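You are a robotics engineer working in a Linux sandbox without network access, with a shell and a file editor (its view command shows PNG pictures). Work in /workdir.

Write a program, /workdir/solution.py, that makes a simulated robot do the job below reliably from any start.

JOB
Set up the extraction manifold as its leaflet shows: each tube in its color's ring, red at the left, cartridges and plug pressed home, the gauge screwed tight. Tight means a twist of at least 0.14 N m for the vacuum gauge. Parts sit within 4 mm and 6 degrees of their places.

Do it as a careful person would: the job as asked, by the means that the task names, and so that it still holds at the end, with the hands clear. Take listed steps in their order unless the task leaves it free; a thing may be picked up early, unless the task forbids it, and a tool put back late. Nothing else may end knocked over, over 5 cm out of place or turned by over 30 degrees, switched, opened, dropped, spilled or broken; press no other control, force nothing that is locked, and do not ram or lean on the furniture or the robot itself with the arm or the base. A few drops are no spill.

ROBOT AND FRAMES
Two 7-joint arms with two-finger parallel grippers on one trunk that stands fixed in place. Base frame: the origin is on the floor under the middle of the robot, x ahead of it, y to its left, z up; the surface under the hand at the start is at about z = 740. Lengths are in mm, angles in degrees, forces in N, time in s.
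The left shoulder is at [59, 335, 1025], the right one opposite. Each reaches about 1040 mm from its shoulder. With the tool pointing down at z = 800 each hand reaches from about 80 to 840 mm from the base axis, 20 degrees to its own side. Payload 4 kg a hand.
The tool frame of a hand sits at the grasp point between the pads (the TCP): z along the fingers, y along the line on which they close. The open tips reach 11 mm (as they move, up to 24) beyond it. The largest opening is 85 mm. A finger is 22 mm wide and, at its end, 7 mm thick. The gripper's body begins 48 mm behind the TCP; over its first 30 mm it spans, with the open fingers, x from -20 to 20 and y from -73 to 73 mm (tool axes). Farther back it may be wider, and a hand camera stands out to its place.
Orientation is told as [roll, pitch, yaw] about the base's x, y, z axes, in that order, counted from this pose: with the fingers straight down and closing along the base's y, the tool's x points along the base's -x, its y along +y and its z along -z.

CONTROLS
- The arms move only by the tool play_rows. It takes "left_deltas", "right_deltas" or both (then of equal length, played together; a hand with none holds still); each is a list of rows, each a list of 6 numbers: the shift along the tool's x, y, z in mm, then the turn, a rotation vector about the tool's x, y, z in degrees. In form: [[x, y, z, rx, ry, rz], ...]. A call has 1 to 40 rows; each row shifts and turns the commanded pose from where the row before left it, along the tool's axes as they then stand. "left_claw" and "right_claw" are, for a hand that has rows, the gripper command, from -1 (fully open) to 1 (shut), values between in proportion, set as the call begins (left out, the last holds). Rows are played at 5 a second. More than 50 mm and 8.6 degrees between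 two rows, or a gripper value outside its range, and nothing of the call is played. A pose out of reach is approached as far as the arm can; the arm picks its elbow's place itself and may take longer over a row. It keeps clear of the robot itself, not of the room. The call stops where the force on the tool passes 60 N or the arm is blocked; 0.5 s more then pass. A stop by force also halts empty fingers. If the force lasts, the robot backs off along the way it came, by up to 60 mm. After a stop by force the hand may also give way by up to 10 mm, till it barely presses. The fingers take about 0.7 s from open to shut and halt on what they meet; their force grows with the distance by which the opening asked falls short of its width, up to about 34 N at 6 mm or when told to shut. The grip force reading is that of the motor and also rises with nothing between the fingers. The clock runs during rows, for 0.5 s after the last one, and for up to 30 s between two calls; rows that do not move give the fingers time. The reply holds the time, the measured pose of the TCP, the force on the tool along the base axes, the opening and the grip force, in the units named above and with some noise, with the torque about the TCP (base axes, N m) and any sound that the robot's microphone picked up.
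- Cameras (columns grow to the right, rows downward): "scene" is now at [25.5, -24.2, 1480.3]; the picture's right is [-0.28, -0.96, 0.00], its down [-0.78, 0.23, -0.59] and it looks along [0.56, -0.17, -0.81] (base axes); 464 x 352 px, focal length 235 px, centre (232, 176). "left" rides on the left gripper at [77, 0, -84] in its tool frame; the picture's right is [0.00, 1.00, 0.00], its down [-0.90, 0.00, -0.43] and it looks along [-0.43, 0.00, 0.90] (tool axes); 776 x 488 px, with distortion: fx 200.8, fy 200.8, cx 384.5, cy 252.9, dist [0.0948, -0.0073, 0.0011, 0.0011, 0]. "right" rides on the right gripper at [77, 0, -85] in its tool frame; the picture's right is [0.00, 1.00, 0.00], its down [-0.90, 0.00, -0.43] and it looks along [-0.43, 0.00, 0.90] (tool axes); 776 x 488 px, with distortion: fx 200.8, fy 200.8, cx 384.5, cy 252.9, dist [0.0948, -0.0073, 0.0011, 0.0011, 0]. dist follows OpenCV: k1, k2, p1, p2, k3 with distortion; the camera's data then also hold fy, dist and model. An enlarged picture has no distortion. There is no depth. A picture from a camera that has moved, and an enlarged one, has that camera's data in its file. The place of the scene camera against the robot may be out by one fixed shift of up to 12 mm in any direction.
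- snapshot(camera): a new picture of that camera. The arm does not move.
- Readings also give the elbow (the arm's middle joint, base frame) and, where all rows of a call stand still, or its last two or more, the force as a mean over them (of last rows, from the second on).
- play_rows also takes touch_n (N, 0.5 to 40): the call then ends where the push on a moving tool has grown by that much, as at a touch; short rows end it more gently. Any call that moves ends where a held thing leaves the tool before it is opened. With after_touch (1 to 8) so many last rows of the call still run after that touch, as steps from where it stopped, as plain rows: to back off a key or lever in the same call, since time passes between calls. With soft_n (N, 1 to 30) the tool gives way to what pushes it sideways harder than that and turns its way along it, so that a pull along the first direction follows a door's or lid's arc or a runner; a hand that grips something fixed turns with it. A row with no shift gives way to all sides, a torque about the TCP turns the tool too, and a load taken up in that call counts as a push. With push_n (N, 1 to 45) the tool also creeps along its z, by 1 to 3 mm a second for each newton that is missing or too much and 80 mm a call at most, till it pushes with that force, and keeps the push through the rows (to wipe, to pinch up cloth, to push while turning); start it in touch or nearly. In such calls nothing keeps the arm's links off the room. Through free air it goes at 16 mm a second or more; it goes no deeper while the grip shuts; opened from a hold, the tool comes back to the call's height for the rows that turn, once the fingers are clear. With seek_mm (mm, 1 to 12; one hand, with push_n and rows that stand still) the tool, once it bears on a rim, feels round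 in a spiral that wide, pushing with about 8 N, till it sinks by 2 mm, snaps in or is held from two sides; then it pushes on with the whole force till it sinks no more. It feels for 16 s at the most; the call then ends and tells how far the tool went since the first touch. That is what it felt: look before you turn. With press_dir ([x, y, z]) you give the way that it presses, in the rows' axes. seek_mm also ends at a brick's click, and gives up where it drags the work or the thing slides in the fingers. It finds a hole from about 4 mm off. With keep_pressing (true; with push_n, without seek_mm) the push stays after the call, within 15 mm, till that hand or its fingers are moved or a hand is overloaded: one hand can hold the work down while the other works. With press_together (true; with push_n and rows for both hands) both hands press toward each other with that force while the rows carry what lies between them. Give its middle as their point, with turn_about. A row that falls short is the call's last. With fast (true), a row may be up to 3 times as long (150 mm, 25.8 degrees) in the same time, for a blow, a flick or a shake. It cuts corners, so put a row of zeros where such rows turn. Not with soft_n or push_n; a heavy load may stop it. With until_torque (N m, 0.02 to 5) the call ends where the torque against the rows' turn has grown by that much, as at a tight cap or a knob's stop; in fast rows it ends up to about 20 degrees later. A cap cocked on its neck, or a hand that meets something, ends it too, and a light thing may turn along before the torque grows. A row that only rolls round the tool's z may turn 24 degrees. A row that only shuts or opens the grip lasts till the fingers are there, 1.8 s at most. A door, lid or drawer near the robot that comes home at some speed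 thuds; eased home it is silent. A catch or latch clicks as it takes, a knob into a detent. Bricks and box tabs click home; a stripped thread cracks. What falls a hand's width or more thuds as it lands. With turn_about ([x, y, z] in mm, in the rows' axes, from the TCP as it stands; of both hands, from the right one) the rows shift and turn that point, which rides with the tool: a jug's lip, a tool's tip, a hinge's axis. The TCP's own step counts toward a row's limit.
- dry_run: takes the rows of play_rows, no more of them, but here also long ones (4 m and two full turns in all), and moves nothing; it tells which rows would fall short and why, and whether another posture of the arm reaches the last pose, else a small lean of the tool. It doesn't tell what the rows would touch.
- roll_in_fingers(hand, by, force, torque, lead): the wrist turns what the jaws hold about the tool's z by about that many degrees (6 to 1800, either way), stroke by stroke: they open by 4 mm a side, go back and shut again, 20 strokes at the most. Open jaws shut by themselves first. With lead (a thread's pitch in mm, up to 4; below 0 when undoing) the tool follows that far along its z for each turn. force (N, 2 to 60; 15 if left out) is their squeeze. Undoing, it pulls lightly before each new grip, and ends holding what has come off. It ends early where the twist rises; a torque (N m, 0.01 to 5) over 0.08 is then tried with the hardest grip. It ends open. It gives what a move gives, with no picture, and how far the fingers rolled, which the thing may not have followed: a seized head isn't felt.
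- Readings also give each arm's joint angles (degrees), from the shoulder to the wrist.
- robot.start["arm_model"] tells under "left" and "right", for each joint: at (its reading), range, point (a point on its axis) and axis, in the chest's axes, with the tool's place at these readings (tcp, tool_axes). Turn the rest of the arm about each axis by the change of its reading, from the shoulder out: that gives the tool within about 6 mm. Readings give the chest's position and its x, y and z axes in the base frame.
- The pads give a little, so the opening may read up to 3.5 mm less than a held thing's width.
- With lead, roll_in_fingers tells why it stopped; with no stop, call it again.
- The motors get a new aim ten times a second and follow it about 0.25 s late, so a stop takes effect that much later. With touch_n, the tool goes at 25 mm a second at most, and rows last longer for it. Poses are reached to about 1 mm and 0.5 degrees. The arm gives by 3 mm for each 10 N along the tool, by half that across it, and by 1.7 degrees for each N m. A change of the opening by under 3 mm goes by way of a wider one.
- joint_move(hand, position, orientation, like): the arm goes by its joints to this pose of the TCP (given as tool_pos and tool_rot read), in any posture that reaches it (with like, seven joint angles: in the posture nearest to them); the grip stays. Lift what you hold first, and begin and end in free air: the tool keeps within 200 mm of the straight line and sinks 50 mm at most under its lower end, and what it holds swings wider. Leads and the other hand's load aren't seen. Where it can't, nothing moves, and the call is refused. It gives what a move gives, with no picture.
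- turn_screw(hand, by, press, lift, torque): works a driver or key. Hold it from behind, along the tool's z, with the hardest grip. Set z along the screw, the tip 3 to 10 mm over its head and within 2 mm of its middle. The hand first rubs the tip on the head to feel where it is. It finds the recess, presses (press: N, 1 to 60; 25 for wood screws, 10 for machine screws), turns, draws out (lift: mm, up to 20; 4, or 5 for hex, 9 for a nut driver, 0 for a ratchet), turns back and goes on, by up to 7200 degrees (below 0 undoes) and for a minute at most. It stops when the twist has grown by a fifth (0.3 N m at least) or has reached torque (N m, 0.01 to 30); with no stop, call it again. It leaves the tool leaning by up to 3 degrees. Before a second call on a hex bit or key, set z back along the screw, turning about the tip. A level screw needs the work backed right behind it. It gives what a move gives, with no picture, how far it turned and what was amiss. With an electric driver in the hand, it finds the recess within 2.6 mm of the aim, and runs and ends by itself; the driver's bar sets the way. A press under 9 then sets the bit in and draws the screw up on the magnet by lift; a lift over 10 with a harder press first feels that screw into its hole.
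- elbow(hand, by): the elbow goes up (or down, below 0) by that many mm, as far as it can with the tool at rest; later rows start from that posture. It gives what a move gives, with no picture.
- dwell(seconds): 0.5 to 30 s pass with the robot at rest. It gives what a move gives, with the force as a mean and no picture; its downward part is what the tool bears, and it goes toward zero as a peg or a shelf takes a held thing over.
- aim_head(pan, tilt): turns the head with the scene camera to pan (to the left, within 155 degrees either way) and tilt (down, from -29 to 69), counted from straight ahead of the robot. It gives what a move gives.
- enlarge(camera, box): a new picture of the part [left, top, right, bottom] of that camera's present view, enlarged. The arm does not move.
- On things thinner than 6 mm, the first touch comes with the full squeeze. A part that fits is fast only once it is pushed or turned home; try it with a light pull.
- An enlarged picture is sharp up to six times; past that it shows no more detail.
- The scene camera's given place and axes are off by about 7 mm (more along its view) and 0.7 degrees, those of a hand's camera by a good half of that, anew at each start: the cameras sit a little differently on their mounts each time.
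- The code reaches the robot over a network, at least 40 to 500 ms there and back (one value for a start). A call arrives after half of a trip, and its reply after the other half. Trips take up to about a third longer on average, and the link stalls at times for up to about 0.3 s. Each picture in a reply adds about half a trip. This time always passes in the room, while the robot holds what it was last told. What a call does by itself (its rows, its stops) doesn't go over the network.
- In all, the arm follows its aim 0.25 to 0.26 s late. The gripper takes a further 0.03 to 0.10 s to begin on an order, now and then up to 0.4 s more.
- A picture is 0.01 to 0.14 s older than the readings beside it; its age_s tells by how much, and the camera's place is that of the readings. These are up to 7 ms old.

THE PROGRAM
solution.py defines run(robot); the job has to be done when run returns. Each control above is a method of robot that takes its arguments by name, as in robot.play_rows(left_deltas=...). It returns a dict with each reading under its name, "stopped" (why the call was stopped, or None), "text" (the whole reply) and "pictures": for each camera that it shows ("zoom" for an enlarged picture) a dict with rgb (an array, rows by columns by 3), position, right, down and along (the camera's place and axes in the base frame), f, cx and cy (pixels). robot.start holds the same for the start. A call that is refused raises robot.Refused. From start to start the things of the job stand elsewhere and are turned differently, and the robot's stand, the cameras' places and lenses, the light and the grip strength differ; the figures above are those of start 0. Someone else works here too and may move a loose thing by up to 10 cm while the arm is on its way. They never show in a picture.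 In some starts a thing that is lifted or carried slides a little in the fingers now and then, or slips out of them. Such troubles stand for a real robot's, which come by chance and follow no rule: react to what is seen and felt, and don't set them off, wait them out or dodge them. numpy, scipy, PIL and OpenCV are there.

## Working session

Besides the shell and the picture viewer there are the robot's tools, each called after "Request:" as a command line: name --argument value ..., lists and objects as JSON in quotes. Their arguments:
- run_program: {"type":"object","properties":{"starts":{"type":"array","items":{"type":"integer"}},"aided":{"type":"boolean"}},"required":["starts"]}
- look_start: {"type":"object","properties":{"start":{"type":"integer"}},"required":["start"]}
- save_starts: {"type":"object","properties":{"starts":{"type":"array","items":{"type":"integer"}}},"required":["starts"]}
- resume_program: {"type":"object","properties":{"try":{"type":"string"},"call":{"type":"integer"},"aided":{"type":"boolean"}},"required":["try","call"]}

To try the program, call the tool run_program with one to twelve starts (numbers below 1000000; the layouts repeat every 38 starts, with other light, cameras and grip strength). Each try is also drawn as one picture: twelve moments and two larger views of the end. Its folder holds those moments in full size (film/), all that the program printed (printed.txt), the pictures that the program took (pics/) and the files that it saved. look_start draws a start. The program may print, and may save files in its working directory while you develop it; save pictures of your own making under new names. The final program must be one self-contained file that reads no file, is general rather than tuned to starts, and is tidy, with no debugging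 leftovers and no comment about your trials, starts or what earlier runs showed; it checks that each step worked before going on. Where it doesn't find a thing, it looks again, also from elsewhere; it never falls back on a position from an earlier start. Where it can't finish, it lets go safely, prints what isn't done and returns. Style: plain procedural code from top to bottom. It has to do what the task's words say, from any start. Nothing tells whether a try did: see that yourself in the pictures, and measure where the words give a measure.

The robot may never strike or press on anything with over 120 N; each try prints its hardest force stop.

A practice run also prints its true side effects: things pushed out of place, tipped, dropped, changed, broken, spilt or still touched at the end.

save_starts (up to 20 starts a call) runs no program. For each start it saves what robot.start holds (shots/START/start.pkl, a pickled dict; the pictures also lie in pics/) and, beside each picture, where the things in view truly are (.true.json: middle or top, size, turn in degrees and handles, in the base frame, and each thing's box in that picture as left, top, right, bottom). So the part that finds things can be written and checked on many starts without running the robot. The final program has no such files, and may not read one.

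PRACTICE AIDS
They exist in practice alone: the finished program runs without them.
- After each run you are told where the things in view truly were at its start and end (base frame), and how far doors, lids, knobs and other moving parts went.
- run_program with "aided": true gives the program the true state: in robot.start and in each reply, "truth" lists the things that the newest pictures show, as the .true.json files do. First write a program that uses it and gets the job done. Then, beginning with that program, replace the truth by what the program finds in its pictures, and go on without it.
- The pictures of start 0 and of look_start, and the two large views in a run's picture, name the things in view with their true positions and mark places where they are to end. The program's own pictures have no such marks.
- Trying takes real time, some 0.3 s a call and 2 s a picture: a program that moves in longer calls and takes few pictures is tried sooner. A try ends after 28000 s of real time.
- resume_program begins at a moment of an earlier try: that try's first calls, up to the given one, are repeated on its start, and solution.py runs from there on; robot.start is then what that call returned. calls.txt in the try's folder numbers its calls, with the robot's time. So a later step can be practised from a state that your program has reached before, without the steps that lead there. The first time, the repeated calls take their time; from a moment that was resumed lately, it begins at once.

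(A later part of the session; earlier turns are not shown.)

```bash
cd /workdir; cat src/60_move.py
```

```text
# ---------------------------------------------------------------- moving and looking

PARKING = {"left": (400, 490, 1080), "right": (400, -620, 1080)}
OUTLOOKS = {    # for each hand: where its camera stands, what it looks at, and how it is turned
    "right": [((450, -380, 1160), (590, -400), -30), ((450, -30, 1160), (570, -90), -90),
              ((620, -200, 1160), (570, -150), -180), ((550, -490, 1140), (560, -370), 90)],
    "left": [((420, -90, 1160), (500, -60), 90), ((520, 150, 1160), (680, 140), 30),
             ((620, 10, 1160), (560, 20), 180), ((630, 290, 1120), (660, 130), -90)]}


def note(reply):
    """Keeps a reply's readings and sounds, and notices when the held thing has left the fingers."""
    state["reply"] = reply
    state["calls"] += 1  # dev
    heard = [line for line in reply["text"].splitlines() if line.startswith("heard")]
    state["heard"] += " ".join(heard)
    state["stale"] |= any("thud" in line or "pop" in line for line in heard)
    if any("pop" in line for line in heard):
        state["fixed"] -= {name for name in ROUND if kind_of(name) in SNAPPING}
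    if heard or reply["stopped"]: log("  !", heard, (reply["stopped"] or "")[:110])  # dev
    if state["held"]:
        name, hand = state["held"], state["hand"]
        things[name] = tool_pose(hand) @ state["grip"]
        if reading(hand, "gripper_width") < 0.6 * state["width"]:
            state["held"] = None
            del things[name]
            set_fingers(hand, 40)
            raise lost(f"the {name} has slipped out of the fingers")
    return reply


def play(hand, rows, claw=None, **options):
    options[hand + "_deltas"] = [[float(value) for value in row] for row in rows]
    if claw is not None:
        options[hand + "_claw"] = float(claw)
    reply = state["robot"].play_rows(**options)
    state["reply"] = reply
    if reply["stopped"] or "push_n" in options or "until_torque" in options:
        state["aim"][hand] = tool_pose(hand)
    return note(reply)


def follow(hand, poses, **options):
    """Plays a row for each pose."""
    rows = [step_between(a, b) for a, b in zip([state["aim"][hand], *poses], poses)]
    state["aim"][hand] = poses[-1]
    return play(hand, rows, **options)


def glide(hand, pose, stride=25, **options):
    start = state["aim"][hand]
    step = step_between(start, pose)
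    count = int(min(max(norm(step[:3]) / stride, norm(step[3:]) / 6), 39)) + 1
    return follow(hand, [start @ nudge(step * (k + 1) / count) for k in range(count)], **options)


def set_fingers(hand, width):
    """Opens the fingers to a width, or shuts them with their whole force at 0."""
    play(hand, [np.zeros(6)], claw=np.clip((42.3 - width) / 43, -1, 1) if width else 1)


def swing(hand, pose, joints):
    """Moves by the joints; a path that bows far from the straight line, or is refused, is taken in halves."""
    start = reading(hand, "joint angles")
    path = chain(hand, np.linspace(start, joints, 13))
    points = spot(path)
    bow, sag = norm(points - np.linspace(points[0], points[-1], 13)).max(), min(points[[0, -1], 2]) - points[:, 2].min()
    if bow > 150 or sag > 30 or not try_joint_move(hand, pose, joints):
        if np.abs(joints - start).max() < 20:
            glide(hand, pose, touch_n=8)
        else:
            swing(hand, path[6], (start + joints) / 2)
            if np.abs(joints - reading(hand, "joint angles")).max() > 0.8 * np.abs(joints - start).max():
                raise Setback("the arm cannot get there")
            swing(hand, pose, joints)
    if np.abs(reading(hand, "joint angles") - joints).max() > 15: log("posture", reading(hand, "joint angles"), joints)  # dev
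    if norm(step_between(tool_pose(hand), pose)) > 8:
        raise lost("the arm was held up on its way")


def try_joint_move(hand, pose, joints):
    angles = Rotation.from_matrix((pose @ FINGERS_DOWN)[:3, :3]).as_euler("xyz", degrees=True)
    try:
        state["reply"] = state["robot"].joint_move(hand=hand, position=spot(pose).tolist(),
                                                   orientation=angles.tolist(), like=joints.tolist())
    except state["robot"].Refused:
        log("REFUSED", hand, reading(hand, "joint angles"), joints, spot(pose))  # dev
        return False
    state["aim"][hand] = tool_pose(hand) if state["reply"]["stopped"] else pose
    note(state["reply"])
    return True


def travel(hand, pose, joints):
    route = plan_route(hand, (pose, joints))
    if not route:
        glide(hand, shift(z=50) @ tool_pose(hand), touch_n=3)
        raise Setback("there is no clear way for the hand")
    for stop in route:
        swing(hand, *stop)


def park(hand):
    if norm(spot(tool_pose(hand)) - PARKING[hand]) > 30:
        poses = shift(*PARKING[hand]) @ SPINS @ FINGERS_DOWN
        travel(hand, *nearest_posture(hand, poses, reading(hand, "joint angles")))


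def other_than(hand):
    return HANDS[1 - HANDS.index(hand)]


def look(hand, point, radius):
    """An enlarged view of what lies within a radius of a point."""
    lens, camera = state["lens"][hand]
    local = carry(inverse(tool_pose(hand) @ camera), [point])[0]
    half = np.clip(lens["f"] * radius / local[2], 70, 250) * np.array([1, 0.63])
    centre = np.clip(local[:2] / local[2] * lens["f"] + (lens["cx"], lens["cy"]), half,
                     np.array(lens["rgb"].shape[1::-1]) - half)
    box = np.r_[centre - half, centre + half].astype(int).tolist()
    state["calls"] += 1  # dev
    view = new_view(hand, state["robot"].enlarge(camera=hand, box=box)["pictures"]["zoom"])
    view["number"] = state["calls"]; dump(view)  # dev
    return view


def fingers_of(hand):
    """For each finger, points whose hull it is."""
    balls = hand_balls(reading(hand, "gripper_width"))[:2 * len(FINGER), None]
    skin = balls[..., :3] + balls[..., 3:] * np.vstack([np.eye(3), -np.eye(3)])
    return list(carry(tool_pose(hand), skin.reshape(2, -1, 3)))


def past_fingers(view):
    """The view without what the fingers and the held thing hide."""
    bodies = fingers_of(view["hand"])
    if state["held"] and view["hand"] == state["hand"]:
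        bodies += [carry(things[state["held"]], hull) for hull in hulls(kind_of(state["held"]))]
    return covered(view, bodies)


def side_views(points, tools, radius):
    """The free hand's view of the held thing and its goal, if it can get one."""
    hand = other_than(state["hand"])
    goal = plan_side_view(hand, points, tools)
    if not goal:
        return []
    try:
        travel(hand, *goal)
    except Setback:
        if not state["held"]:
            raise
        park(hand)
        return []
    log("side view %.2f" % abs(unit(spot(goal[0] @ state["lens"][hand][1]) - points[0]) @ tools[0][:3, 1]), spot(goal[0]), "tilt %.0f" % (180 - tilt_of(goal[0])))  # dev
    view = past_fingers(look(hand, np.mean(points, 0), radius))
    nearer = [name for name in state["placed"] if "cartridge" in name
              and project(view, spot(things[name], z=40))[1] < project(view, points[0])[1]]
    bodies = [carry(things[name], hull) for name in nearer for hull in hulls("cartridge")]
    return [covered(view, bodies + fingers_of(state["hand"]))]


def look_from(hand, eye, target, yaw):
    """Brings a hand's camera to a place and returns its view of a point on the bench; no view if out of reach."""
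    sight = unit(np.subtract(target, eye))
    camera = nudge(np.r_[eye, Rotation.align_vectors([sight], [-UP])[0].as_rotvec(degrees=True)])
    turns = np.array([0, -20, 20, -50, 50, -90, 90])
    poses = camera @ turn("z", yaw + turns) @ FINGERS_DOWN @ turn("y", 8) @ shift(-77, 0, 85)
    goal = nearest_posture(hand, poses, reading(hand, "joint angles"), np.abs(turns) / 8)
    if not goal:
        return []
    travel(hand, *goal)
    return [past_fingers(look(hand, target, 1.05 * norm(np.subtract(target, eye))))]


def survey():
    """Looks over the bench with the free hands; while a thing is missing, again from further round."""
    views = []
    for spread in (0, 1):
        for hand in ("right", "left") if state["hand"] == "right" else HANDS:
            if not (state["held"] and hand == state["hand"]):
                park(other_than(hand))
                for eye, target, yaw in OUTLOOKS[hand]:
                    out = spread * np.r_[np.subtract(target, (560, -70)), 0]
                    views += look_from(hand, eye + 0.3 * out - spread * np.array([50, 0, 30]),
                                       (*target, TABLE + 20) + 0.7 * out, yaw)
        if not state["calibrated"]:
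            state["calibrated"] = calibrate(views)
            search_leaflet(views)
        missing = refresh(views)
        log("survey", spread, "missing", missing, *["\n  %s %s %.0f %.0f" % (name, spot(pose), tilt_of(pose), yaw_of(pose)) for name, pose in things.items()])  # dev
        if not missing:
            break
    state["stale"] = False
```

```bash
cd /workdir; cat src/70_job.py
```

```text
# ---------------------------------------------------------------- handling the parts

TIGHT = 0.19    # N m: the twist that the gauge needs, and a margin for the noise of the reading
NEW_LOOK = 0.4  # how much a new look counts against all earlier ones, for a thing that has stayed in its place
PATIENCE = 14   # tries in a row that bring no part to its seat
STEPS = [["rack"], *[[name] for name in ROUND[:4]], ["lid"], list(ROUND[4:8]), ["plug"], ["gauge"]]


def close_look(hand, name):
    point, radius = (spot(things[name], z=40), 190) if name in LARGE else (middle(kind_of(name), things[name]), 105)
    return past_fingers(look(hand, point, radius))


def come_to(hand, name, tool, joints, opening):
    """Brings the open fingers round a thing, after a last look at it, and returns the tool's pose there."""
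    park(other_than(hand))
    state["hand"] = hand
    travel(hand, tool @ shift(z=-BACK), joints)
    set_fingers(hand, opening)
    before = things[name]
    if track(name, [close_look(hand, name)]) > 4.5:
        raise lost(f"the {name} has moved")
    tool = things[name] @ inverse(before) @ tool
    if not glide(hand, tool @ shift(z=-20), touch_n=4)["stopped"]:
        glide(hand, tool, 2, touch_n=4)
    miss = step_between(tool, tool_pose(hand))
    log("at", name, miss, reading(hand, "force"), "opening", opening)  # dev
    if norm(miss[:3]) > 3.5:
        back_off(hand)
        raise lost(f"the way to the {name} is blocked")
    if state["reply"]["stopped"]:
        glide(hand, tool_pose(hand) @ shift(z=-0.8))
    return tool


def back_off(hand):
    glide(hand, state["aim"][hand] @ shift(z=-25), 5)
    glide(hand, state["aim"][hand] @ shift(z=25 - BACK))


def take_hold(hand, name, width, opening):
    set_fingers(hand, 0)
    log("grip", reading(hand, "gripper_width"), reading(hand, "grasp_force"), reading(hand, "force"))  # dev
    if abs(reading(hand, "gripper_width") - width + 0.5) > 4:
        set_fingers(hand, max(opening, reading(hand, "gripper_width") + GAP))
        back_off(hand)
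        if name in ROUND and not is_placed(name):
            state["missed"].append(things.pop(name))
        raise lost(f"the fingers did not get hold of the {name}")


def grasp(plan):
    name, hand, width = plan["name"], plan["hand"], plan["width"]
    log("PICK", name, hand, "cost %.1f" % plan["cost"], "w", width, "tilt %.0f" % (180 - tilt_of(plan["tool"])), "part", spot(things[name]), "pitch %.0f" % np.degrees(np.arctan2(*((inverse(plan["tool"]) @ things[name])[[0, 2], 2] * (1, -1)))))  # dev
    opening = roomy_opening(name, plan["tool"], width)
    tool = come_to(hand, name, plan["tool"], plan["joints"], opening)
    take_hold(hand, name, width, opening)
    grip = inverse(tool @ nudge(step_between(tool, tool_pose(hand)) * (1, 0, 1, 0, 1, 0))) @ things[name]
    off_centre = spot(grip, z=KINDS[kind_of(name)].get("length", 0) / 2)[1]
    state.update(held=name, width=width, grip=shift(y=-off_centre) @ grip, misses=0)
    state["doubted"].discard(name)


def lift(height):
    """Raises the held thing straight up, and further while it is still among others."""
    hand = state["hand"]
    glide(hand, shift(z=height) @ state["aim"][hand], 6)
    corners = np.vstack(hulls(kind_of(state["held"])))
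    if clearance(things[state["held"]], np.c_[corners, np.zeros(len(corners))]) < 6:
        glide(hand, shift(z=50) @ state["aim"][hand], 10)


def bring_over(place, joints, base, rise):
    """Brings the held thing over a place, by way of a look at its base and at the grip; returns the tool's goal."""
    name, hand = state["held"], state["hand"]
    park(other_than(hand))
    over = shift(z=rise) @ place @ inverse(state["grip"])
    target = spot(place, z=KINDS[kind_of(name)]["mouth"])
    travel(hand, *plan_peek(hand, over, joints, target, 110 if name in LARGE else 45))
    eye, load = spot(tool_pose(hand) @ state["lens"][hand][1]), middle(kind_of(name), things[name])
    beside = side_views([load, target], [tool_pose(hand), over, place @ inverse(state["grip"])],
                        260 if name in LARGE else 170)
    view = look(hand, eye + 100 * unit(unit(load - eye) + unit(target - eye)), 110)
    slid = track_held([view, *beside], tool_pose(hand))
    things[name] = tool_pose(hand) @ state["grip"]
    if base:
        before = things[base]
        if track(base, [past_fingers(view), *beside]) > 5:
            raise Setback(f"the {base} has moved")
        relocate(base, before @ nudge(NEW_LOOK * step_between(before, things[base])))
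        place = things[base] @ inverse(before) @ place
    if slid is None and name not in state["doubted"]:
        state["doubted"].add(name)
        raise Setback(f"the {name} does not show in the fingers")
    if slid and slid > (14 if name in LARGE else 6):
        raise Setback(f"the {name} has slid in the fingers")
    tool = place @ inverse(state["grip"])
    glide(hand, shift(z=rise) @ tool)
    return tool


def short_of(tool):
    return spot(tool_pose(state["hand"]))[2] - spot(tool)[2]


def lower(tool, mouth):
    """Lowers the held thing, slowly where it enters and where it lands, and says whether it has touched."""
    hand = state["hand"]
    if short_of(tool) < mouth + 14 or not glide(hand, shift(z=mouth + 12) @ tool, touch_n=4)["stopped"]:
        heights = np.r_[np.arange(mouth + 11, mouth - 5, -1.4), np.arange(mouth - 6, 5, -20), np.arange(5, -5, -1.2)]
        heights = heights[(heights == np.minimum.accumulate(heights)) & (heights > -5) & (heights < short_of(tool))]
        follow(hand, shift(z=heights) @ tool, touch_n=2.5)
    log("lowered %.1f" % short_of(tool), "off", (spot(tool_pose(hand)) - spot(tool))[:2], reading(hand, "force"), bool(state["reply"]["stopped"]))  # dev
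    return bool(state["reply"]["stopped"])


def press(tool, force):
    """Presses the held thing down till it bears with this force, but no further than the arm gives at its seat."""
    follow(state["hand"], shift(z=np.arange(short_of(tool) - 0.7, -0.5 * force, -0.7)) @ tool, touch_n=force)
    log("pressed %.1f" % short_of(tool), reading(state["hand"], "force"), bool(state["reply"]["stopped"]))  # dev


def seek_hole(tool):
    """Feels round on the rim on which the held thing stands; returns the tool's goal over where it has come to be."""
    hand = state["hand"]
    play(hand, np.zeros((10, 6)), push_n=9, seek_mm=3, press_dir=(-tool_pose(hand)[2, :3]).tolist())
    log("sought %.1f" % short_of(tool), (spot(tool_pose(hand)) - spot(tool))[:2], reading(hand, "force"))  # dev
    if reading(hand, "force")[2] > 3:
        glide(hand, shift(z=0.2 * reading(hand, "force")[2]) @ state["aim"][hand])
    return shift(z=-short_of(tool)) @ tool_pose(hand)


def feel_in(tool, mouth, slack):
    """Lowers the held thing into a hole. It yields to a push from the side; from a flat rim it tries all round."""
    hand = state["hand"]
    offset, centre, deepest = np.zeros(3), np.zeros(3), np.inf
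    for heading in yaw_of(tool_pose(hand)) + np.resize([0, 180, 90, 270, 45, 225, 135, 315], 13):
        lower(shift(*offset) @ tool, mouth)
        if not slack <= short_of(tool) < mouth + 6:
            break
        if short_of(tool) < deepest - 2:
            centre, deepest = offset, short_of(tool)
        push, stride = reading(hand, "force") * (1, 1, 0), 2.2 if deepest > mouth - 2.5 else 1.3
        offset = offset + 1.3 * unit(push) if norm(push) > 1.4 else centre + spot(turn("z", heading), stride)
        glide(hand, shift(z=8) @ state["aim"][hand], 4)
    return short_of(tool) < slack


def thread_in(tool, mouth, slack):
    """Lowers the held thing into a shallow port; where it may have landed on the rim, feels for the hole."""
    if not lower(tool, mouth) or short_of(tool) > mouth + 5:
        return False
    landing = short_of(tool)
    return landing > -4 and (landing < slack or -4 < short_of(seek_hole(tool)) < max(slack, landing - 2))


def snap_in(tool, mouth, slack):
    """Lowers the held thing into its port and presses till it snaps; on the rim, it feels for the hole."""
    state["heard"] = ""
    if lower(tool, mouth) and -4 < short_of(tool) < mouth + 5 or "snap" in state["heard"]:
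        press(tool, 12)
        if "snap" not in state["heard"] and short_of(tool) > slack + 1:
            tool = seek_hole(tool)
        if "snap" not in state["heard"] and -slack - 0.5 < short_of(tool) < mouth - 1:
            press(tool, 17)
    note(state["robot"].dwell(seconds=0.5))
    return "snap" in state["heard"]


def mean_load(hand):
    """The force on a hand at rest and the torque, as means of several readings."""
    loads = []
    for _ in range(6):
        note(state["robot"].dwell(seconds=0.5))
        loads.append((reading(hand, "force"), reading(hand, "torque")))
    return np.mean(loads, 0)


def sticks_in_lid():
    """Whether the held cartridge, raised a little, takes the lid along; if so, both are set back."""
    hand, tool = state["hand"], tool_pose(state["hand"])
    glide(hand, shift(z=7) @ tool, 2)
    weight = -mean_load(hand)[0][2]
    log("weight %.2f" % weight)  # dev
    if weight > 0.8:
        glide(hand, shift(z=-2) @ tool, 1, touch_n=4)
    return weight > 0.8


def withdraw(tool, mouth, rise):
    """Takes the held thing back by the way it came: up to the rim, across to where it landed, and away."""
    hand, height = state["hand"], max(short_of(tool), mouth) + 1
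    glide(hand, shift(z=height - short_of(tool)) @ tool_pose(hand), 4)
    glide(hand, shift(z=height) @ tool, 2)
    lift(max(rise - height, 10))


def let_go(pose):
    name, hand = state["held"], state["hand"]
    state["held"], things[name] = None, pose
    set_fingers(hand, roomy_opening(name, tool_pose(hand), state["width"]))
    back_off(hand)


def confirm(name):
    """Looks whether a thing that has been let go sits in its seat."""
    kind, seat, view = kind_of(name), things[name], close_look(state["hand"], name)
    pose = fit(kind, seat, [view], np.array([3, 3, 2, 1.5, 1.5, 2] if name in LARGE else [0.7, 0.7, 1, 1, 1, 0.1]))
    score, seen = match(kind, pose, [view])
    log("confirm", name, "%.2f %.2f" % (score, seen), step_between(seat, pose), view["number"])  # dev
    note_fit(view, name, pose)  # dev
    if score < 0.65 or seat_under(name, pose) is None:
        raise lost(f"the {name} may not sit in its place")
    note_seated(name, shift(*spot(pose)[:2], spot(seat)[2]) @ turn("z", yaw_of(pose)) if name in LARGE else seat)


def seat_held():
    """Puts the held thing into a free seat; returns False if this grip reaches none."""
    name = state["held"]
    kind, seats = KINDS[kind_of(name)], free_seats(name)
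    k, joints = plan_put(seats, kind["rise"])
    if k is None:
        return False
    tool = bring_over(seats[k], joints, kind["base"], kind["rise"])
    put_in = snap_in if kind_of(name) in SNAPPING else thread_in if name == "gauge" else feel_in
    home = put_in(tool, kind["mouth"], kind["slack"])
    if not home and not (kind["base"] == "lid" and short_of(tool) < kind["mouth"] - 3 and sticks_in_lid()):
        withdraw(tool, kind["mouth"], kind["rise"])
        state["misses"] += 1
        raise Setback(f"the {name} does not go in")
    let_go(tool @ state["grip"] if home else things[name])
    if put_in is snap_in:
        note_seated(name, things[name])
        state["fixed"].update([name] * home)
    else:
        confirm(name)
    return True


def press_home(name):
    """Takes a fresh grip on a part that stands in its port, and presses it down as far as it goes."""
    plan = plan_pick(name, free_seats(name), 0)
    if plan["cost"] == np.inf:
        raise lost(f"no grip reaches the {name}")
    grasp(plan)
    press(shift(z=-KINDS[kind_of(name)]["mouth"]) @ tool_pose(plan["hand"]), 17)
    borne = state["reply"]["stopped"] or reading(plan["hand"], "force")[2] > 12
    let_go(things[name])
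    if not borne:
        raise lost(f"the {name} does not sit in its port")
    note_seated(name, things[name])
    state["fixed"].add(name)


def set_down(places, onward):
    """Puts the held thing down to wait."""
    name = state["held"]
    base = "holder" if "tube" in name and "holder" in things else None
    k, joints = plan_put(places, 60, onward)
    if k is None and name in ROUND:
        base, (places, falls) = None, makeshift_places(name)
        k, joints = plan_put(places, 60, falls / 3)
    if k is None:
        raise Setback(f"there is no room to put the {name} down")
    tool = bring_over(places[k], joints, base, 100 if base else 60)
    if not (feel_in(tool, 27, 6) if base else feel_in(tool, 10, 16)):
        lift(60)
        raise lost(f"something is in the way of the {name}")
    let_go(settled(kind_of(name), tool @ state["grip"]) if name in ROUND else tool @ state["grip"])
    state["stale"] |= name in state["fallen"]


def leaning_on(name):
    """A loose round part that rests on this thing, or None."""
    for other in ROUND:
        if name in LARGE and other in things and not is_placed(other) and tilt_of(things[other]) > 15:
            balls = spine(kind_of(other))
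            points = carry(inverse(things[name]) @ things[other], balls[:, :3])
            if ((gap_to(KINDS[name]["solids"], points) < balls[:, 3] + 2.5) & (points[:, 2] > 24)).any():
                return other
    return None


def choose_pick(names):
    """The pick that takes one of some like things to its seat, or else to where it can be gripped better."""
    other = leaning_on(names[0])
    if other:
        plan = plan_pick(other, spun(kind_of(other), resting_places(other)), 60)
        if plan["cost"] < np.inf:
            return plan
    plan = min((plan_pick(name, free_seats(name), KINDS[kind_of(name)]["rise"]) for name in names), key=cost_of)
    for name in names:
        if plan["cost"] == np.inf:
            places, onward = waiting_places(name)
            plan = plan_pick(name, places, 60, onward)
    if plan["cost"] == np.inf:
        raise lost(f"no grip reaches the {kind_of(names[0])}")
    return plan


def advance(names):
    """Takes one of some like things a step further."""
    known = [name for name in names if name in things]
    if not known or "tank" not in things:
        raise lost(f"the {'tank' if known else kind_of(names[0])} is not in sight")
    if not state["held"]:
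        if any(map(is_placed, known)):
            return press_home(next(filter(is_placed, known)))
        grasp(choose_pick(known))
        lift(45)
    name = state["held"]
    if name not in names:
        set_down(spun(kind_of(name), resting_places(name)), 0)
    elif state["misses"] >= 3 or not seat_held():
        set_down(*waiting_places(name))


def twist_on(hand, point):
    """The torque about the upright through a point."""
    force, torque = mean_load(hand)
    return torque[2] + np.cross((spot(tool_pose(hand)) - point) / 1000, force)[2]


def plan_strokes():
    """The hand, its pose where a stroke on the gauge begins, the joints behind that, and the stroke's angle."""
    heading, pitch = grid(np.arange(0, 360, 10), (0, -8, 8, -16, 16, -26, 26))
    centre = shift(*spot(things["gauge"], z=27)) @ turn("z", yaw_of(things["tank"]))
    tools = centre @ turn("z", heading) @ turn("y", pitch) @ FINGERS_DOWN @ shift(z=4 - finger_reach(40))
    room = crowding("gauge", tools, np.full(len(tools), 48 - GAP), 0).reshape(36, -1)
    plans = []
    for hand, angle in itertools.product(HANDS, (60, 40, 20)):
        turned = [centre @ turn("z", -angle * part) @ inverse(centre) @ tools for part in (0.5, 1)]
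        joints, costs = solve_arm(hand, np.stack([tools @ shift(z=-BACK), tools, *turned], 1))
        costs += np.max([np.roll(room, k, 0) for k in range(angle // 10 + 1)], 0).ravel()
        costs += (pitch / 12) ** 2 + 160 / angle + 0.5 * (hand != state["hand"])
        plans.append((costs.min(), hand, tools[costs.argmin()], joints[costs.argmin(), 0], angle))
    cost, *plan = min(plans, key=lambda plan: plan[0])
    log("STROKES cost %.1f" % cost, plan[0], plan[3], "tilt %.0f" % (180 - tilt_of(plan[1])))  # dev
    if cost == np.inf:
        raise lost("no hand can turn the gauge")
    return plan


def tighten():
    """Screws the gauge in, stroke by stroke; once it is snug, in small steps till the twist is measured as tight."""
    hand, tool, joints, angle = plan_strokes()
    tool = come_to(hand, "gauge", tool, joints, 48)
    axis = shift(*spot(things["gauge"]))
    tool, twists, screwed, snug = inverse(axis) @ tool, [0.0], 0, False

    def stroke(degrees):
        return axis @ shift(z=-min((screwed + degrees) * 0.004, 4.2)) @ turn("z", -degrees) @ tool

    def give_way():
        axis[:3, 3] += reading(hand, "force") * (0.08, 0.08, 0.15)

    while screwed < 1800 and state["tight"] is None:
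        take_hold(hand, "gauge", 40, 48)
        state["fixed"].add("gauge")
        give_way()
        turned = 0
        if not snug:
            snug = follow(hand, [stroke(k * angle / 10) for k in range(1, 11)], until_torque=0.13)["stopped"]
            turned = -yaw_of(tool_pose(hand) @ inverse(tool))
            log("stroke", reading(hand, "force"), reading(hand, "torque").round(2).tolist(), spot(tool_pose(hand)) - spot(stroke(turned)))  # dev
            if snug:
                axis[:3, 3] += spot(tool_pose(hand)) - spot(stroke(turned))
            give_way()
        while snug and turned < angle - 2 and state["tight"] is None:
            turned += 3
            glide(hand, stroke(turned))
            twists.append(twist_on(hand, spot(axis)))
            log("twist %.0f %.3f" % (screwed + turned, twists[-1]), reading(hand, "force"))  # dev
            give_way()
            snug = max(twists[-2:]) > 0.05 or len(twists) % 4
            if twists[-1] >= TIGHT or min(twists[-8:]) >= 0.16:
                state["tight"] = twists[-1]
        set_fingers(hand, 48)
        screwed += turned
        if state["tight"] is None:
            glide(hand, stroke(0))
    back_off(hand)
    state["stale"] = True
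    if state["tight"] is None:
        state["fixed"].discard("gauge")
        raise Setback("the gauge's thread does not take")


def leave():
    """Puts down whatever is still held, and takes both hands out of the way."""
    for _ in range(3):
        try:
            if state["held"]:
                set_down(spun(kind_of(state["held"]), resting_places(state["held"])), 0)
            for hand in (state["hand"], *HANDS):
                park(hand)
            return
        except Setback:
            state["attempt"] += 1
    if state["held"]:
        glide(state["hand"], shift(z=-350) @ tool_pose(state["hand"]), touch_n=3)
        let_go(things[state["held"]])


def begin(robot):
    things.clear()
    things["leaflet"] = shift(900, 500, TABLE) @ turn("y", -60)
    state.update(robot=robot, reply=robot.start, held=None, hand="right", placed={}, fixed=set(), missed=[], fallen=set(),
                 doubted=set(), stale=True, calibrated=False, heard="", attempt=0, tight=None,
                 chance=np.random.default_rng(0))
    state["calls"] = 0  # dev
    state["aim"] = {hand: tool_pose(hand) for hand in HANDS}
    state["mount"] = {hand: np.eye(4) for hand in HANDS}
    state["lens"] = {}
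    for hand in HANDS:
        lens = robot.start["pictures"][hand]
        state["lens"][hand] = (lens, inverse(tool_pose(hand)) @ new_view(hand, lens)["camera"])
    learn_arms(robot.start)


def run(robot):
    begin(robot)
    most_placed = 0
    while state["attempt"] < PATIENCE:
        try:
            if state["stale"]:
                survey()
            steps = [[name for name in names if not is_done(name)] for names in STEPS]
            if any(steps):
                state["tight"] = state["tight"] if is_placed("gauge") else None
                advance(next(names for names in steps if names))
            elif state["tight"] is None:
                tighten()
            else:
                break
        except Setback as setback:
            print(f"Trying again: {setback}.")
            log("SETBACK", setback)  # dev
        state["attempt"] += 1
        if len(state["placed"]) > most_placed:
            most_placed, state["attempt"] = len(state["placed"]), 0
            state["doubted"].clear()
    leave()
    undone = [f"the {name} in its place" for names in STEPS for name in names if not is_done(name)]
    undone += ["the gauge screwed tight"] * (state["tight"] is None)
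    if undone:
        print("Not done:", ", ".join(undone) + ".")
    else:
        print(f"The manifold is set up; the gauge is tight at {state['tight']:.2f} N m.")
```

```bash
cd /workdir; cat dev/x_big.py; cat dev/x_inj.py; cat dev/lga.sh; for s in 77 80 85 87; do echo == $s; cat runs/030_start$s/printed.txt | cut -c1-150 | uniq -c | head -20; grep -n -E "INJ|DROP|SETBACK|search fallen" runs/030_start$s/log.txt | cut -c1-200 | head -24; done
```

```text
# fault injection: opens the fingers in mid-carry
RNG=[None]; LEFT={}
plain_swing=swing
def swing(hand,pose,joints):
    name=state['held']
    if RNG[0] is None: RNG[0]=np.random.default_rng(int(abs(state['robot'].start['left_tool_pos'][0]*10)))
    rng=RNG[0]
    if name in state['fallen']: LEFT[name]=0
    if name and hand==state['hand'] and LEFT.get(name,0)>0 and (name in LARGE or rng.random()<.6):
        LEFT[name]-=1
        part=rng.uniform(.6,1) if name in LARGE else rng.uniform(.2,.9)
        q=reading(hand,'joint angles'); q=q+part*(joints-q); plain_swing(hand,chain(hand,q),q)
        way=unit((spot(free_patch(name))-spot(things[name]))*(1,1,0))*rng.uniform(5,35)
        log('DROP',name,spot(things[name]),way); state['held']=None
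        follow(hand,[shift(*(way*j+(0,0,8*j)))@state['aim'][hand]@turn('z',4*j)@turn('x',5*j*(name in LARGE)) for j in (1,2,3)],claw=-0.3)
        state['held']=name; set_fingers(hand,0)
    plain_swing(hand,pose,joints)
LEFT.update(rack=4,lid=4)
STEPS[:]=[['rack'],['lid']]
def tighten(): state['tight']=0.0
# fault injection: opens the fingers in mid-carry
RNG=[None]; LEFT={}
plain_swing=swing
def swing(hand,pose,joints):
    name=state['held']
    if RNG[0] is None: RNG[0]=np.random.default_rng(int(abs(state['robot'].start['left_tool_pos'][0]*10)))
    rng=RNG[0]
    if name in state['fallen']: LEFT[name]=0
    if name and hand==state['hand'] and LEFT.get(name,0)>0 and (name in LARGE or rng.random()<.6):
        LEFT[name]-=1
        part=rng.uniform(.6,1) if name in LARGE else rng.uniform(.2,.9)
        q=reading(hand,'joint angles'); q=q+part*(joints-q); plain_swing(hand,chain(hand,q),q)
        way=unit((spot(free_patch(name))-spot(things[name]))*(1,1,0))*rng.uniform(5,35)
        log('DROP',name,spot(things[name]),way); state['held']=None
        follow(hand,[shift(*(way*j+(0,0,8*j)))@state['aim'][hand]@turn('z',4*j)@turn('x',5*j*(name in LARGE)) for j in (1,2,3)],claw=-0.3)
        state['held']=name; set_fingers(hand,0)
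    plain_swing(hand,pose,joints)
# lga.sh run from to [width]: full log between call numbers
awk -v a=$2 -v b=$3 '/^\[/{n=substr($1,2)+0} n>=a&&n<=b' /workdir/runs/$1/log.txt | grep -v -e route -e '\] stroke' -e 'force on the tool changed' | cut -c1-${4:-150}
== 77
      4 Trying again: the rack has slipped out of the fingers.
      4 Trying again: the lid has slipped out of the fingers.
     10 Trying again: the fallen lid is not in sight.
      1 Not done: the lid in its place, the gauge screwed tight.
60:[28 81] DROP rack [ 564.1 -430.3  854.4] [-7.8 29.9 -0. ]
61:[31 85] SETBACK the rack has slipped out of the fingers
123:[59 168] DROP rack [ 548.1 -421.3  866.4] [-6.6 28.8 -0. ]
125:[62 173] SETBACK the rack has slipped out of the fingers
187:[89 237] DROP rack [ 564.4 -442.7  886.1] [-6.  23.3 -0. ]
189:[92 241] SETBACK the rack has slipped out of the fingers
251:[119 320] DROP rack [ 552.3 -432.5  867.6] [-10.4  13.1  -0. ]
252:[122 324] SETBACK the rack has slipped out of the fingers
329:[172 434] DROP lid [705.9 -73.  889.6] [-6.5  5.8 -0. ]
331:[175 438] SETBACK the lid has slipped out of the fingers
393:[203 512] DROP lid [703.8 -73.6 880.9] [-14.3  13.8  -0. ]
395:[206 516] SETBACK the lid has slipped out of the fingers
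457:[233 584] DROP lid [700.5 -69.8 876.1] [-7.3  6.5 -0. ]
459:[236 589] SETBACK the lid has slipped out of the fingers
521:[264 667] DROP lid [ 618.2 -116.8 1022.8] [-16.4  25.3  -0. ]
523:[267 671] SETBACK the lid has slipped out of the fingers
540:[284 716] search fallen lid [(0.37, [558.0, -134.0, 781.0], 110), (0.35, [540.0, -105.0, 782.0], 110), (0.35, [559.0, -147.0, 760.0], 47), (0.35, [571.0, -154.0, 782.0], 110)]
593:[303 774] search fallen lid [(0.48, [827.0, -79.0, 790.0], 120), (0.48, [826.0, -63.0, 790.0], 120), (0.47, [827.0, -90.0, 790.0], 119), (0.4, [544.0, -121.0, 780.0], 92)]
629:[303 774] SETBACK the fallen lid is not in sight
647:[322 835] search fallen lid [(0.38, [548.0, -128.0, 759.0], 47), (0.38, [558.0, -134.0, 782.0], 110), (0.37, [582.0, -115.0, 794.0], 140), (0.37, [547.0, -117.0, 782.0], 110)]
700:[342 892] search fallen lid [(0.48, [827.0, -80.0, 789.0], 120), (0.48, [827.0, -62.0, 789.0], 120), (0.45, [789.0, -100.0, 770.0], 67), (0.44, [827.0, -101.0, 789.0], 120)]
736:[342 892] SETBACK the fallen lid is not in sight
754:[361 953] search fallen lid [(0.37, [558.0, -134.0, 782.0], 110), (0.36, [559.0, -148.0, 759.0], 48), (0.36, [540.0, -105.0, 782.0], 110), (0.35, [569.0, -151.0, 782.0], 110)]
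807:[381 1010] search fallen lid [(0.47, [826.0, -62.0, 790.0], 121), (0.47, [827.0, -79.0, 790.0], 120), (0.44, [827.0, -101.0, 790.0], 119), (0.39, [547.0, -128.0, 758.0], 48)]
== 80
      4 Trying again: the rack has slipped out of the fingers.
      4 Trying again: the lid has slipped out of the fingers.
      1 The manifold is set up; the gauge is tight at 0.00 N m.
60:[28 86] DROP rack [ 408.1 -332.4  876.8] [-0.5 33.6 -0. ]
62:[31 90] SETBACK the rack has slipped out of the fingers
124:[58 156] DROP rack [ 392.1 -260.9  884.8] [ 0.2 14.4 -0. ]
126:[61 160] SETBACK the rack has slipped out of the fingers
188:[88 227] DROP rack [ 405.7 -227.2  887.8] [-0.3 21.  -0. ]
190:[91 231] SETBACK the rack has slipped out of the fingers
252:[118 299] DROP rack [ 413.5 -192.5  874.6] [ 0.3 24.7 -0. ]
254:[121 302] SETBACK the rack has slipped out of the fingers
331:[172 412] DROP lid [660.8 -72.5 857.1] [-15.1  18.   -0. ]
333:[175 418] SETBACK the lid has slipped out of the fingers
395:[202 482] DROP lid [660.5 -72.8 891.4] [-5.9  8.2 -0. ]
397:[205 486] SETBACK the lid has slipped out of the fingers
459:[232 559] DROP lid [657.9 -62.9 887.3] [-13.2  15.5  -0. ]
461:[235 562] SETBACK the lid has slipped out of the fingers
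523:[262 633] DROP lid [655.8 -60.2 881.9] [-22.1  26.   -0. ]
524:[265 638] SETBACK the lid has slipped out of the fingers
== 85
      4 Trying again: the rack has slipped out of the fingers.
      1 Trying again: the lid has slipped out of the fingers.
      1 Trying again: the lid is not where it was.
     12 Trying again: the way to the lid is blocked.
      1 Not done: the lid in its place, the gauge screwed tight.
60:[28 81] DROP rack [ 479.4 -396.7  884.4] [-1.6 12.1 -0. ]
62:[31 85] SETBACK the rack has slipped out of the fingers
124:[59 162] DROP rack [ 479.7 -372.6  888.9] [-3.  21.8 -0. ]
126:[62 165] SETBACK the rack has slipped out of the fingers
188:[89 236] DROP rack [ 506.7 -393.   860.9] [-3.7 20.4 -0. ]
189:[92 240] SETBACK the rack has slipped out of the fingers
251:[119 310] DROP rack [ 500.9 -407.9  880.1] [-5.5 33.  -0. ]
253:[122 314] SETBACK the rack has slipped out of the fingers
330:[172 435] DROP lid [ 671.  -191.1  875.6] [-8.6 12.5 -0. ]
331:[175 439] SETBACK the lid has slipped out of the fingers
389:[199 506] SETBACK the lid is not where it was
449:[226 572] SETBACK the way to the lid is blocked
509:[253 638] SETBACK the way to the lid is blocked
569:[280 696] SETBACK the way to the lid is blocked
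629:[308 763] SETBACK the way to the lid is blocked
689:[336 834] SETBACK the way to the lid is blocked
749:[363 899] SETBACK the way to the lid is blocked
809:[390 964] SETBACK the way to the lid is blocked
869:[417 1029] SETBACK the way to the lid is blocked
929:[444 1091] SETBACK the way to the lid is blocked
989:[472 1159] SETBACK the way to the lid is blocked
1049:[500 1225] SETBACK the way to the lid is blocked
1109:[527 1296] SETBACK the way to the lid is blocked
== 87
      4 Trying again: the rack has slipped out of the fingers.
      1 Trying again: the lid has slipped out of the fingers.
      1 Trying again: the lid is not where it was.
     12 Trying again: there is no room to put the lid down.
      1 Not done: the lid in its place, the gauge screwed tight.
60:[28 87] DROP rack [ 501.  -350.1  886.7] [-4.  22.6 -0. ]
62:[31 90] SETBACK the rack has slipped out of the fingers
124:[58 159] DROP rack [ 502.5 -368.4  847.4] [-2.8 15.5 -0. ]
125:[61 162] SETBACK the rack has slipped out of the fingers
187:[88 223] DROP rack [ 525.7 -389.7  859.3] [-2.8 12.9 -0. ]
188:[91 227] SETBACK the rack has slipped out of the fingers
250:[118 294] DROP rack [ 520.9 -371.8  879.3] [-1.9  9.1 -0. ]
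251:[121 298] SETBACK the rack has slipped out of the fingers
328:[171 410] DROP lid [ 672.6 -173.3  885.7] [-15.4  21.1  -0. ]
330:[174 415] SETBACK the lid has slipped out of the fingers
347:[192 460] search fallen lid [(0.92, [705.0, -175.0, 786.0], 139), (0.68, [706.0, -157.0, 786.0], 139), (0.68, [704.0, -197.0, 786.0], 139), (0.58, [707.0, -132.0, 786.0], 139)]
389:[197 479] SETBACK the lid is not where it was
406:[215 526] search fallen lid [(0.92, [705.0, -175.0, 785.0], 139), (0.7, [705.0, -187.0, 785.0], 139), (0.67, [706.0, -160.0, 785.0], 139), (0.67, [704.0, -199.0, 785.0], 139)]
452:[224 552] SETBACK there is no room to put the lid down
455:[224 552] SETBACK there is no room to put the lid down
458:[224 552] SETBACK there is no room to put the lid down
461:[224 552] SETBACK there is no room to put the lid down
464:[224 552] SETBACK there is no room to put the lid down
467:[224 552] SETBACK there is no room to put the lid down
470:[224 552] SETBACK there is no room to put the lid down
473:[224 552] SETBACK there is no room to put the lid down
476:[224 552] SETBACK there is no room to put the lid down
479:[224 552] SETBACK there is no room to put the lid down
482:[224 552] SETBACK there is no room to put the lid down
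```

```bash
cd /workdir; sh dev/lga.sh 030_start85 175 228 200 | grep -v -E "^ +(leaflet|tank|holder|rack|.*tube|cartridge|plug|gauge)" | grep -v -E "refresh .*(tube|cartridge|plug|gauge)" | grep -v -E "^\[[0-9 ]+\]  +\[" | head -50; echo; sh dev/lga.sh 030_start87 192 225 200 | grep -v -E "^ +(leaflet|tank|holder|rack|.*tube|cartridge|plug|gauge)" | grep -v -E "refresh .*(tube|cartridge|plug|gauge)" | grep -v -E "^\[[0-9 ]+\]  +\[" | head -40
```

```text
[175 439] SETBACK the lid has slipped out of the fingers
[194 492] refresh tank [[0.99, 5.96]]
[194 492] refresh holder [[1.12, 5.91]]
[194 492] refresh rack [[1.02, 4.7], [1.02, 4.7]]
[194 492] refresh lid [[0.51, 7.28]]
[194 492] survey 0 missing [] 
  lid [ 731.  -176.9  740. ] 0 -95
[194 492] PICK lid right cost 1.3 w 26.0 tilt 0 part [ 731.  -176.9  740. ] pitch 0
[199 506] track lid [[0.47, 0.85]] [1.2 2.2 0. ] 199
[199 506] SETBACK the lid is not where it was
[217 551] refresh tank [[0.98, 5.81]]
[217 551] refresh holder [[1.07, 5.87]]
[217 551] refresh rack [[1.05, 4.4], [1.05, 4.4]]
[217 551] refresh lid [[0.49, 7.28], [0.53, 7.28], [0.49, 7.28]]
[217 551] survey 0 missing [] 
  lid [ 731. -177.  740.] 0 85
[217 551] PICK lid right cost 1.1 w 26.0 tilt 0 part [ 731. -177.  740.] pitch -0
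[222 566] track lid [[0.46, 0.85]] [ 1.1  1.9 -0. ] 222
[224 570] at lid [ -0.5  -0.6 -20.4  -0.1  -0.   -0.1] [-0.2 -0.3  1.2] opening 38.0
[226 572] SETBACK the way to the lid is blocked

[192 460] refresh tank [[0.93, 6.19]]
[192 460] refresh holder [[1.01, 5.84]]
[192 460] refresh rack [[0.94, 6.61], [0.94, 6.61]]
[192 460] refresh lid [[0.12, 7.04]]
[192 460] search fallen lid [(0.92, [705.0, -175.0, 786.0], 139), (0.68, [706.0, -157.0, 786.0], 139), (0.68, [704.0, -197.0, 786.0], 139), (0.58, [707.0, -132.0, 786.0], 139)]
[192 460] survey 0 missing [] 
  lid [ 705.2 -175.2  785.6] 139 -92
[192 460] PICK lid right cost 36.4 w 6.3 tilt 63 part [ 705.2 -175.2  785.6] pitch 145
[197 479] track lid [[0.48, 1.0]] [ 2.7 -1.4 -0. ] 197
[197 479] SETBACK the lid is not where it was
[215 526] refresh tank [[0.94, 6.01]]
[215 526] refresh holder [[1.02, 5.75]]
[215 526] refresh rack [[0.98, 5.74], [0.98, 5.74]]
[215 526] refresh lid [[0.11, 6.69]]
[215 526] search fallen lid [(0.92, [705.0, -175.0, 785.0], 139), (0.7, [705.0, -187.0, 785.0], 139), (0.67, [706.0, -160.0, 785.0], 139), (0.67, [704.0, -199.0, 785.0], 139)]
[215 526] survey 0 missing [] 
  lid [ 705.4 -175.   785.4] 139 -92
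[215 526] PICK lid right cost 37.4 w 6.3 tilt 63 part [ 705.4 -175.   785.4] pitch -30
[220 544] track lid [[0.53, 1.0]] [ 2.1 -0.9  0. ] 220
[222 549] at lid [-0.1  0.5 -0.3 -0.1 -0.  -0.1] [ 0.1 -0.4  0.7] opening 18.3
[223 550] grip 7.9 44.8 [ 0.3  0.4 -0.5]
[224 552] put cost inf
[224 552] put cost inf
[224 552] SETBACK there is no room to put the lid down
[224 552] put cost inf
[224 552] put cost inf
[224 552] SETBACK there is no room to put the lid down
[224 552] put cost inf
[224 552] put cost inf
[224 552] SETBACK there is no room to put the lid down
[224 552] put cost inf
[224 552] put cost inf
[224 552] SETBACK there is no room to put the lid down
[224 552] put cost inf
[224 552] put cost inf
[224 552] SETBACK there is no room to put the lid down
[224 552] put cost inf
[224 552] put cost inf
[224 552] SETBACK there is no room to put the lid down
[224 552] put cost inf
```

View /workdir/runs/030_start85/film.png

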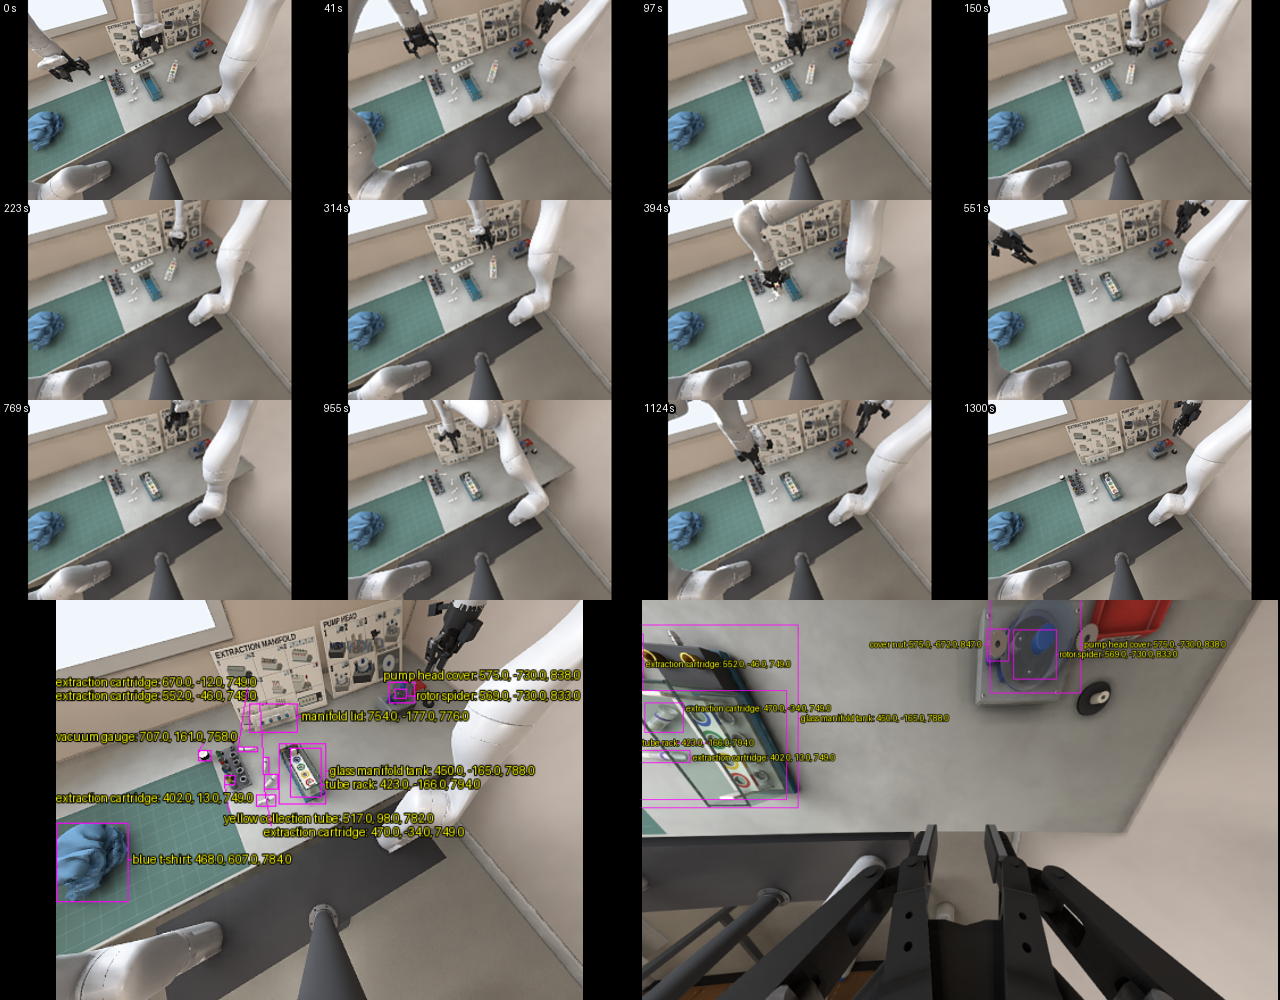

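```bash
cd /workdir; for r in 018 019 020 021 022 023 024 025 026 027 028; do ls -d runs/${r}_* 2>/dev/null | wc -l; done | tr '\n' ' '; echo; grep -H -E "SETBACK.*(slipped|slid)" runs/01[89]_*/log.txt runs/02[0-8]_*/log.txt | cut -c1-140; cat dev/x_drop.py
```

```text
3 1 3 4 12 12 1 3 3 12 12 
runs/018_start22/log.txt:[30 82] SETBACK the rack has slid in the fingers
runs/018_start22/log.txt:[292 614] SETBACK the cartridge 4 has slid in the fingers
runs/018_start22/log.txt:[294 617] SETBACK the cartridge 4 has slid in the fingers
runs/018_start27/log.txt:[86 205] SETBACK the green tube has slid in the fingers
runs/020_start22/log.txt:[191 432] SETBACK the cartridge 3 has slipped out of the fingers
runs/020_start22/log.txt:[275 657] SETBACK the cartridge 4 has slid in the fingers
runs/020_start22/log.txt:[289 698] SETBACK the cartridge 4 has slid in the fingers
runs/020_start22/log.txt:[304 740] SETBACK the cartridge 4 has slid in the fingers
runs/020_start22/log.txt:[307 747] SETBACK the cartridge 4 has slid in the fingers
runs/020_start27/log.txt:[91 214] SETBACK the green tube has slid in the fingers
runs/021_start22/log.txt:[221 480] SETBACK the cartridge 1 has slid in the fingers
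runs/022_start41/log.txt:[33 95] SETBACK the rack has slid in the fingers
runs/022_start44/log.txt:[328 788] SETBACK the gauge has slid in the fingers
runs/022_start48/log.txt:[28 91] SETBACK the rack has slipped out of the fingers
runs/022_start50/log.txt:[197 488] SETBACK the cartridge 3 has slid in the fingers
runs/022_start50/log.txt:[265 688] SETBACK the cartridge 1 has slid in the fingers
runs/022_start55/log.txt:[213 485] SETBACK the cartridge 2 has slid in the fingers
runs/022_start64/log.txt:[188 438] SETBACK the cartridge 2 has slipped out of the fingers
runs/022_start64/log.txt:[347 813] SETBACK the gauge has slid in the fingers
runs/022_start67/log.txt:[222 512] SETBACK the cartridge 3 has slid in the fingers
runs/022_start67/log.txt:[227 522] SETBACK the cartridge 3 has slid in the fingers
runs/023_start42/log.txt:[235 544] SETBACK the cartridge 3 has slid in the fingers
runs/023_start44/log.txt:[33 100] SETBACK the rack has slid in the fingers
runs/023_start53/log.txt:[159 422] SETBACK the cartridge 4 has slid in the fingers
runs/027_start58/log.txt:[56 168] SETBACK the rack has slid in the fingers
runs/028_start66/log.txt:[162 436] SETBACK the lid has slipped out of the fingers
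runs/028_start72/log.txt:[241 623] SETBACK the cartridge 4 has slipped out of the fingers
runs/028_start75/log.txt:[300 683] SETBACK the gauge has slid in the fingers
def truth_of(name):
    key={'lid':'manifold lid','rack':'tube rack'}[name]
    for d in DUMPS[::-1][:8]:
        for t in d['truth'] or []:
            if t['name']==key: return t
def plain_run(robot):
    begin(robot); rng=np.random.default_rng(int(abs(robot.start['left_tool_pos'][0]*10)))
    survey()
    for name in ('rack','lid'):
        for k in range(3):
            try:
                if name not in things: break
                plan=plan_pick(name,free_seats(name),KINDS[name]['rise'])
                if plan['cost']==np.inf: break
                grasp(plan); lift(45); hand=state['hand']
                glide(hand,shift(z=rng.uniform(50,110))@state['aim'][hand])
                way=unit((spot(free_patch(name))-spot(things[name]))*(1,1,0))*rng.uniform(10,40)
                before=spot(things[name]); state['held']=None; del things[name]
                follow(hand,[shift(*(way*j+(0,0,12*j)))@turn('z',0)@state['aim'][hand]@turn('z',4*j) for j in (1,2,3)],claw=-0.2)
                log('DROP',name,before,way)
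            except Setback as e: log('SETBACK',e)
            state['held']=None
            survey(); t=truth_of(name); log('REST',name,t and (t['centre'],t['tilt'],t['yaw']),name in things)
            print(name,t and (t['centre'],t['tilt']),name in things)
```

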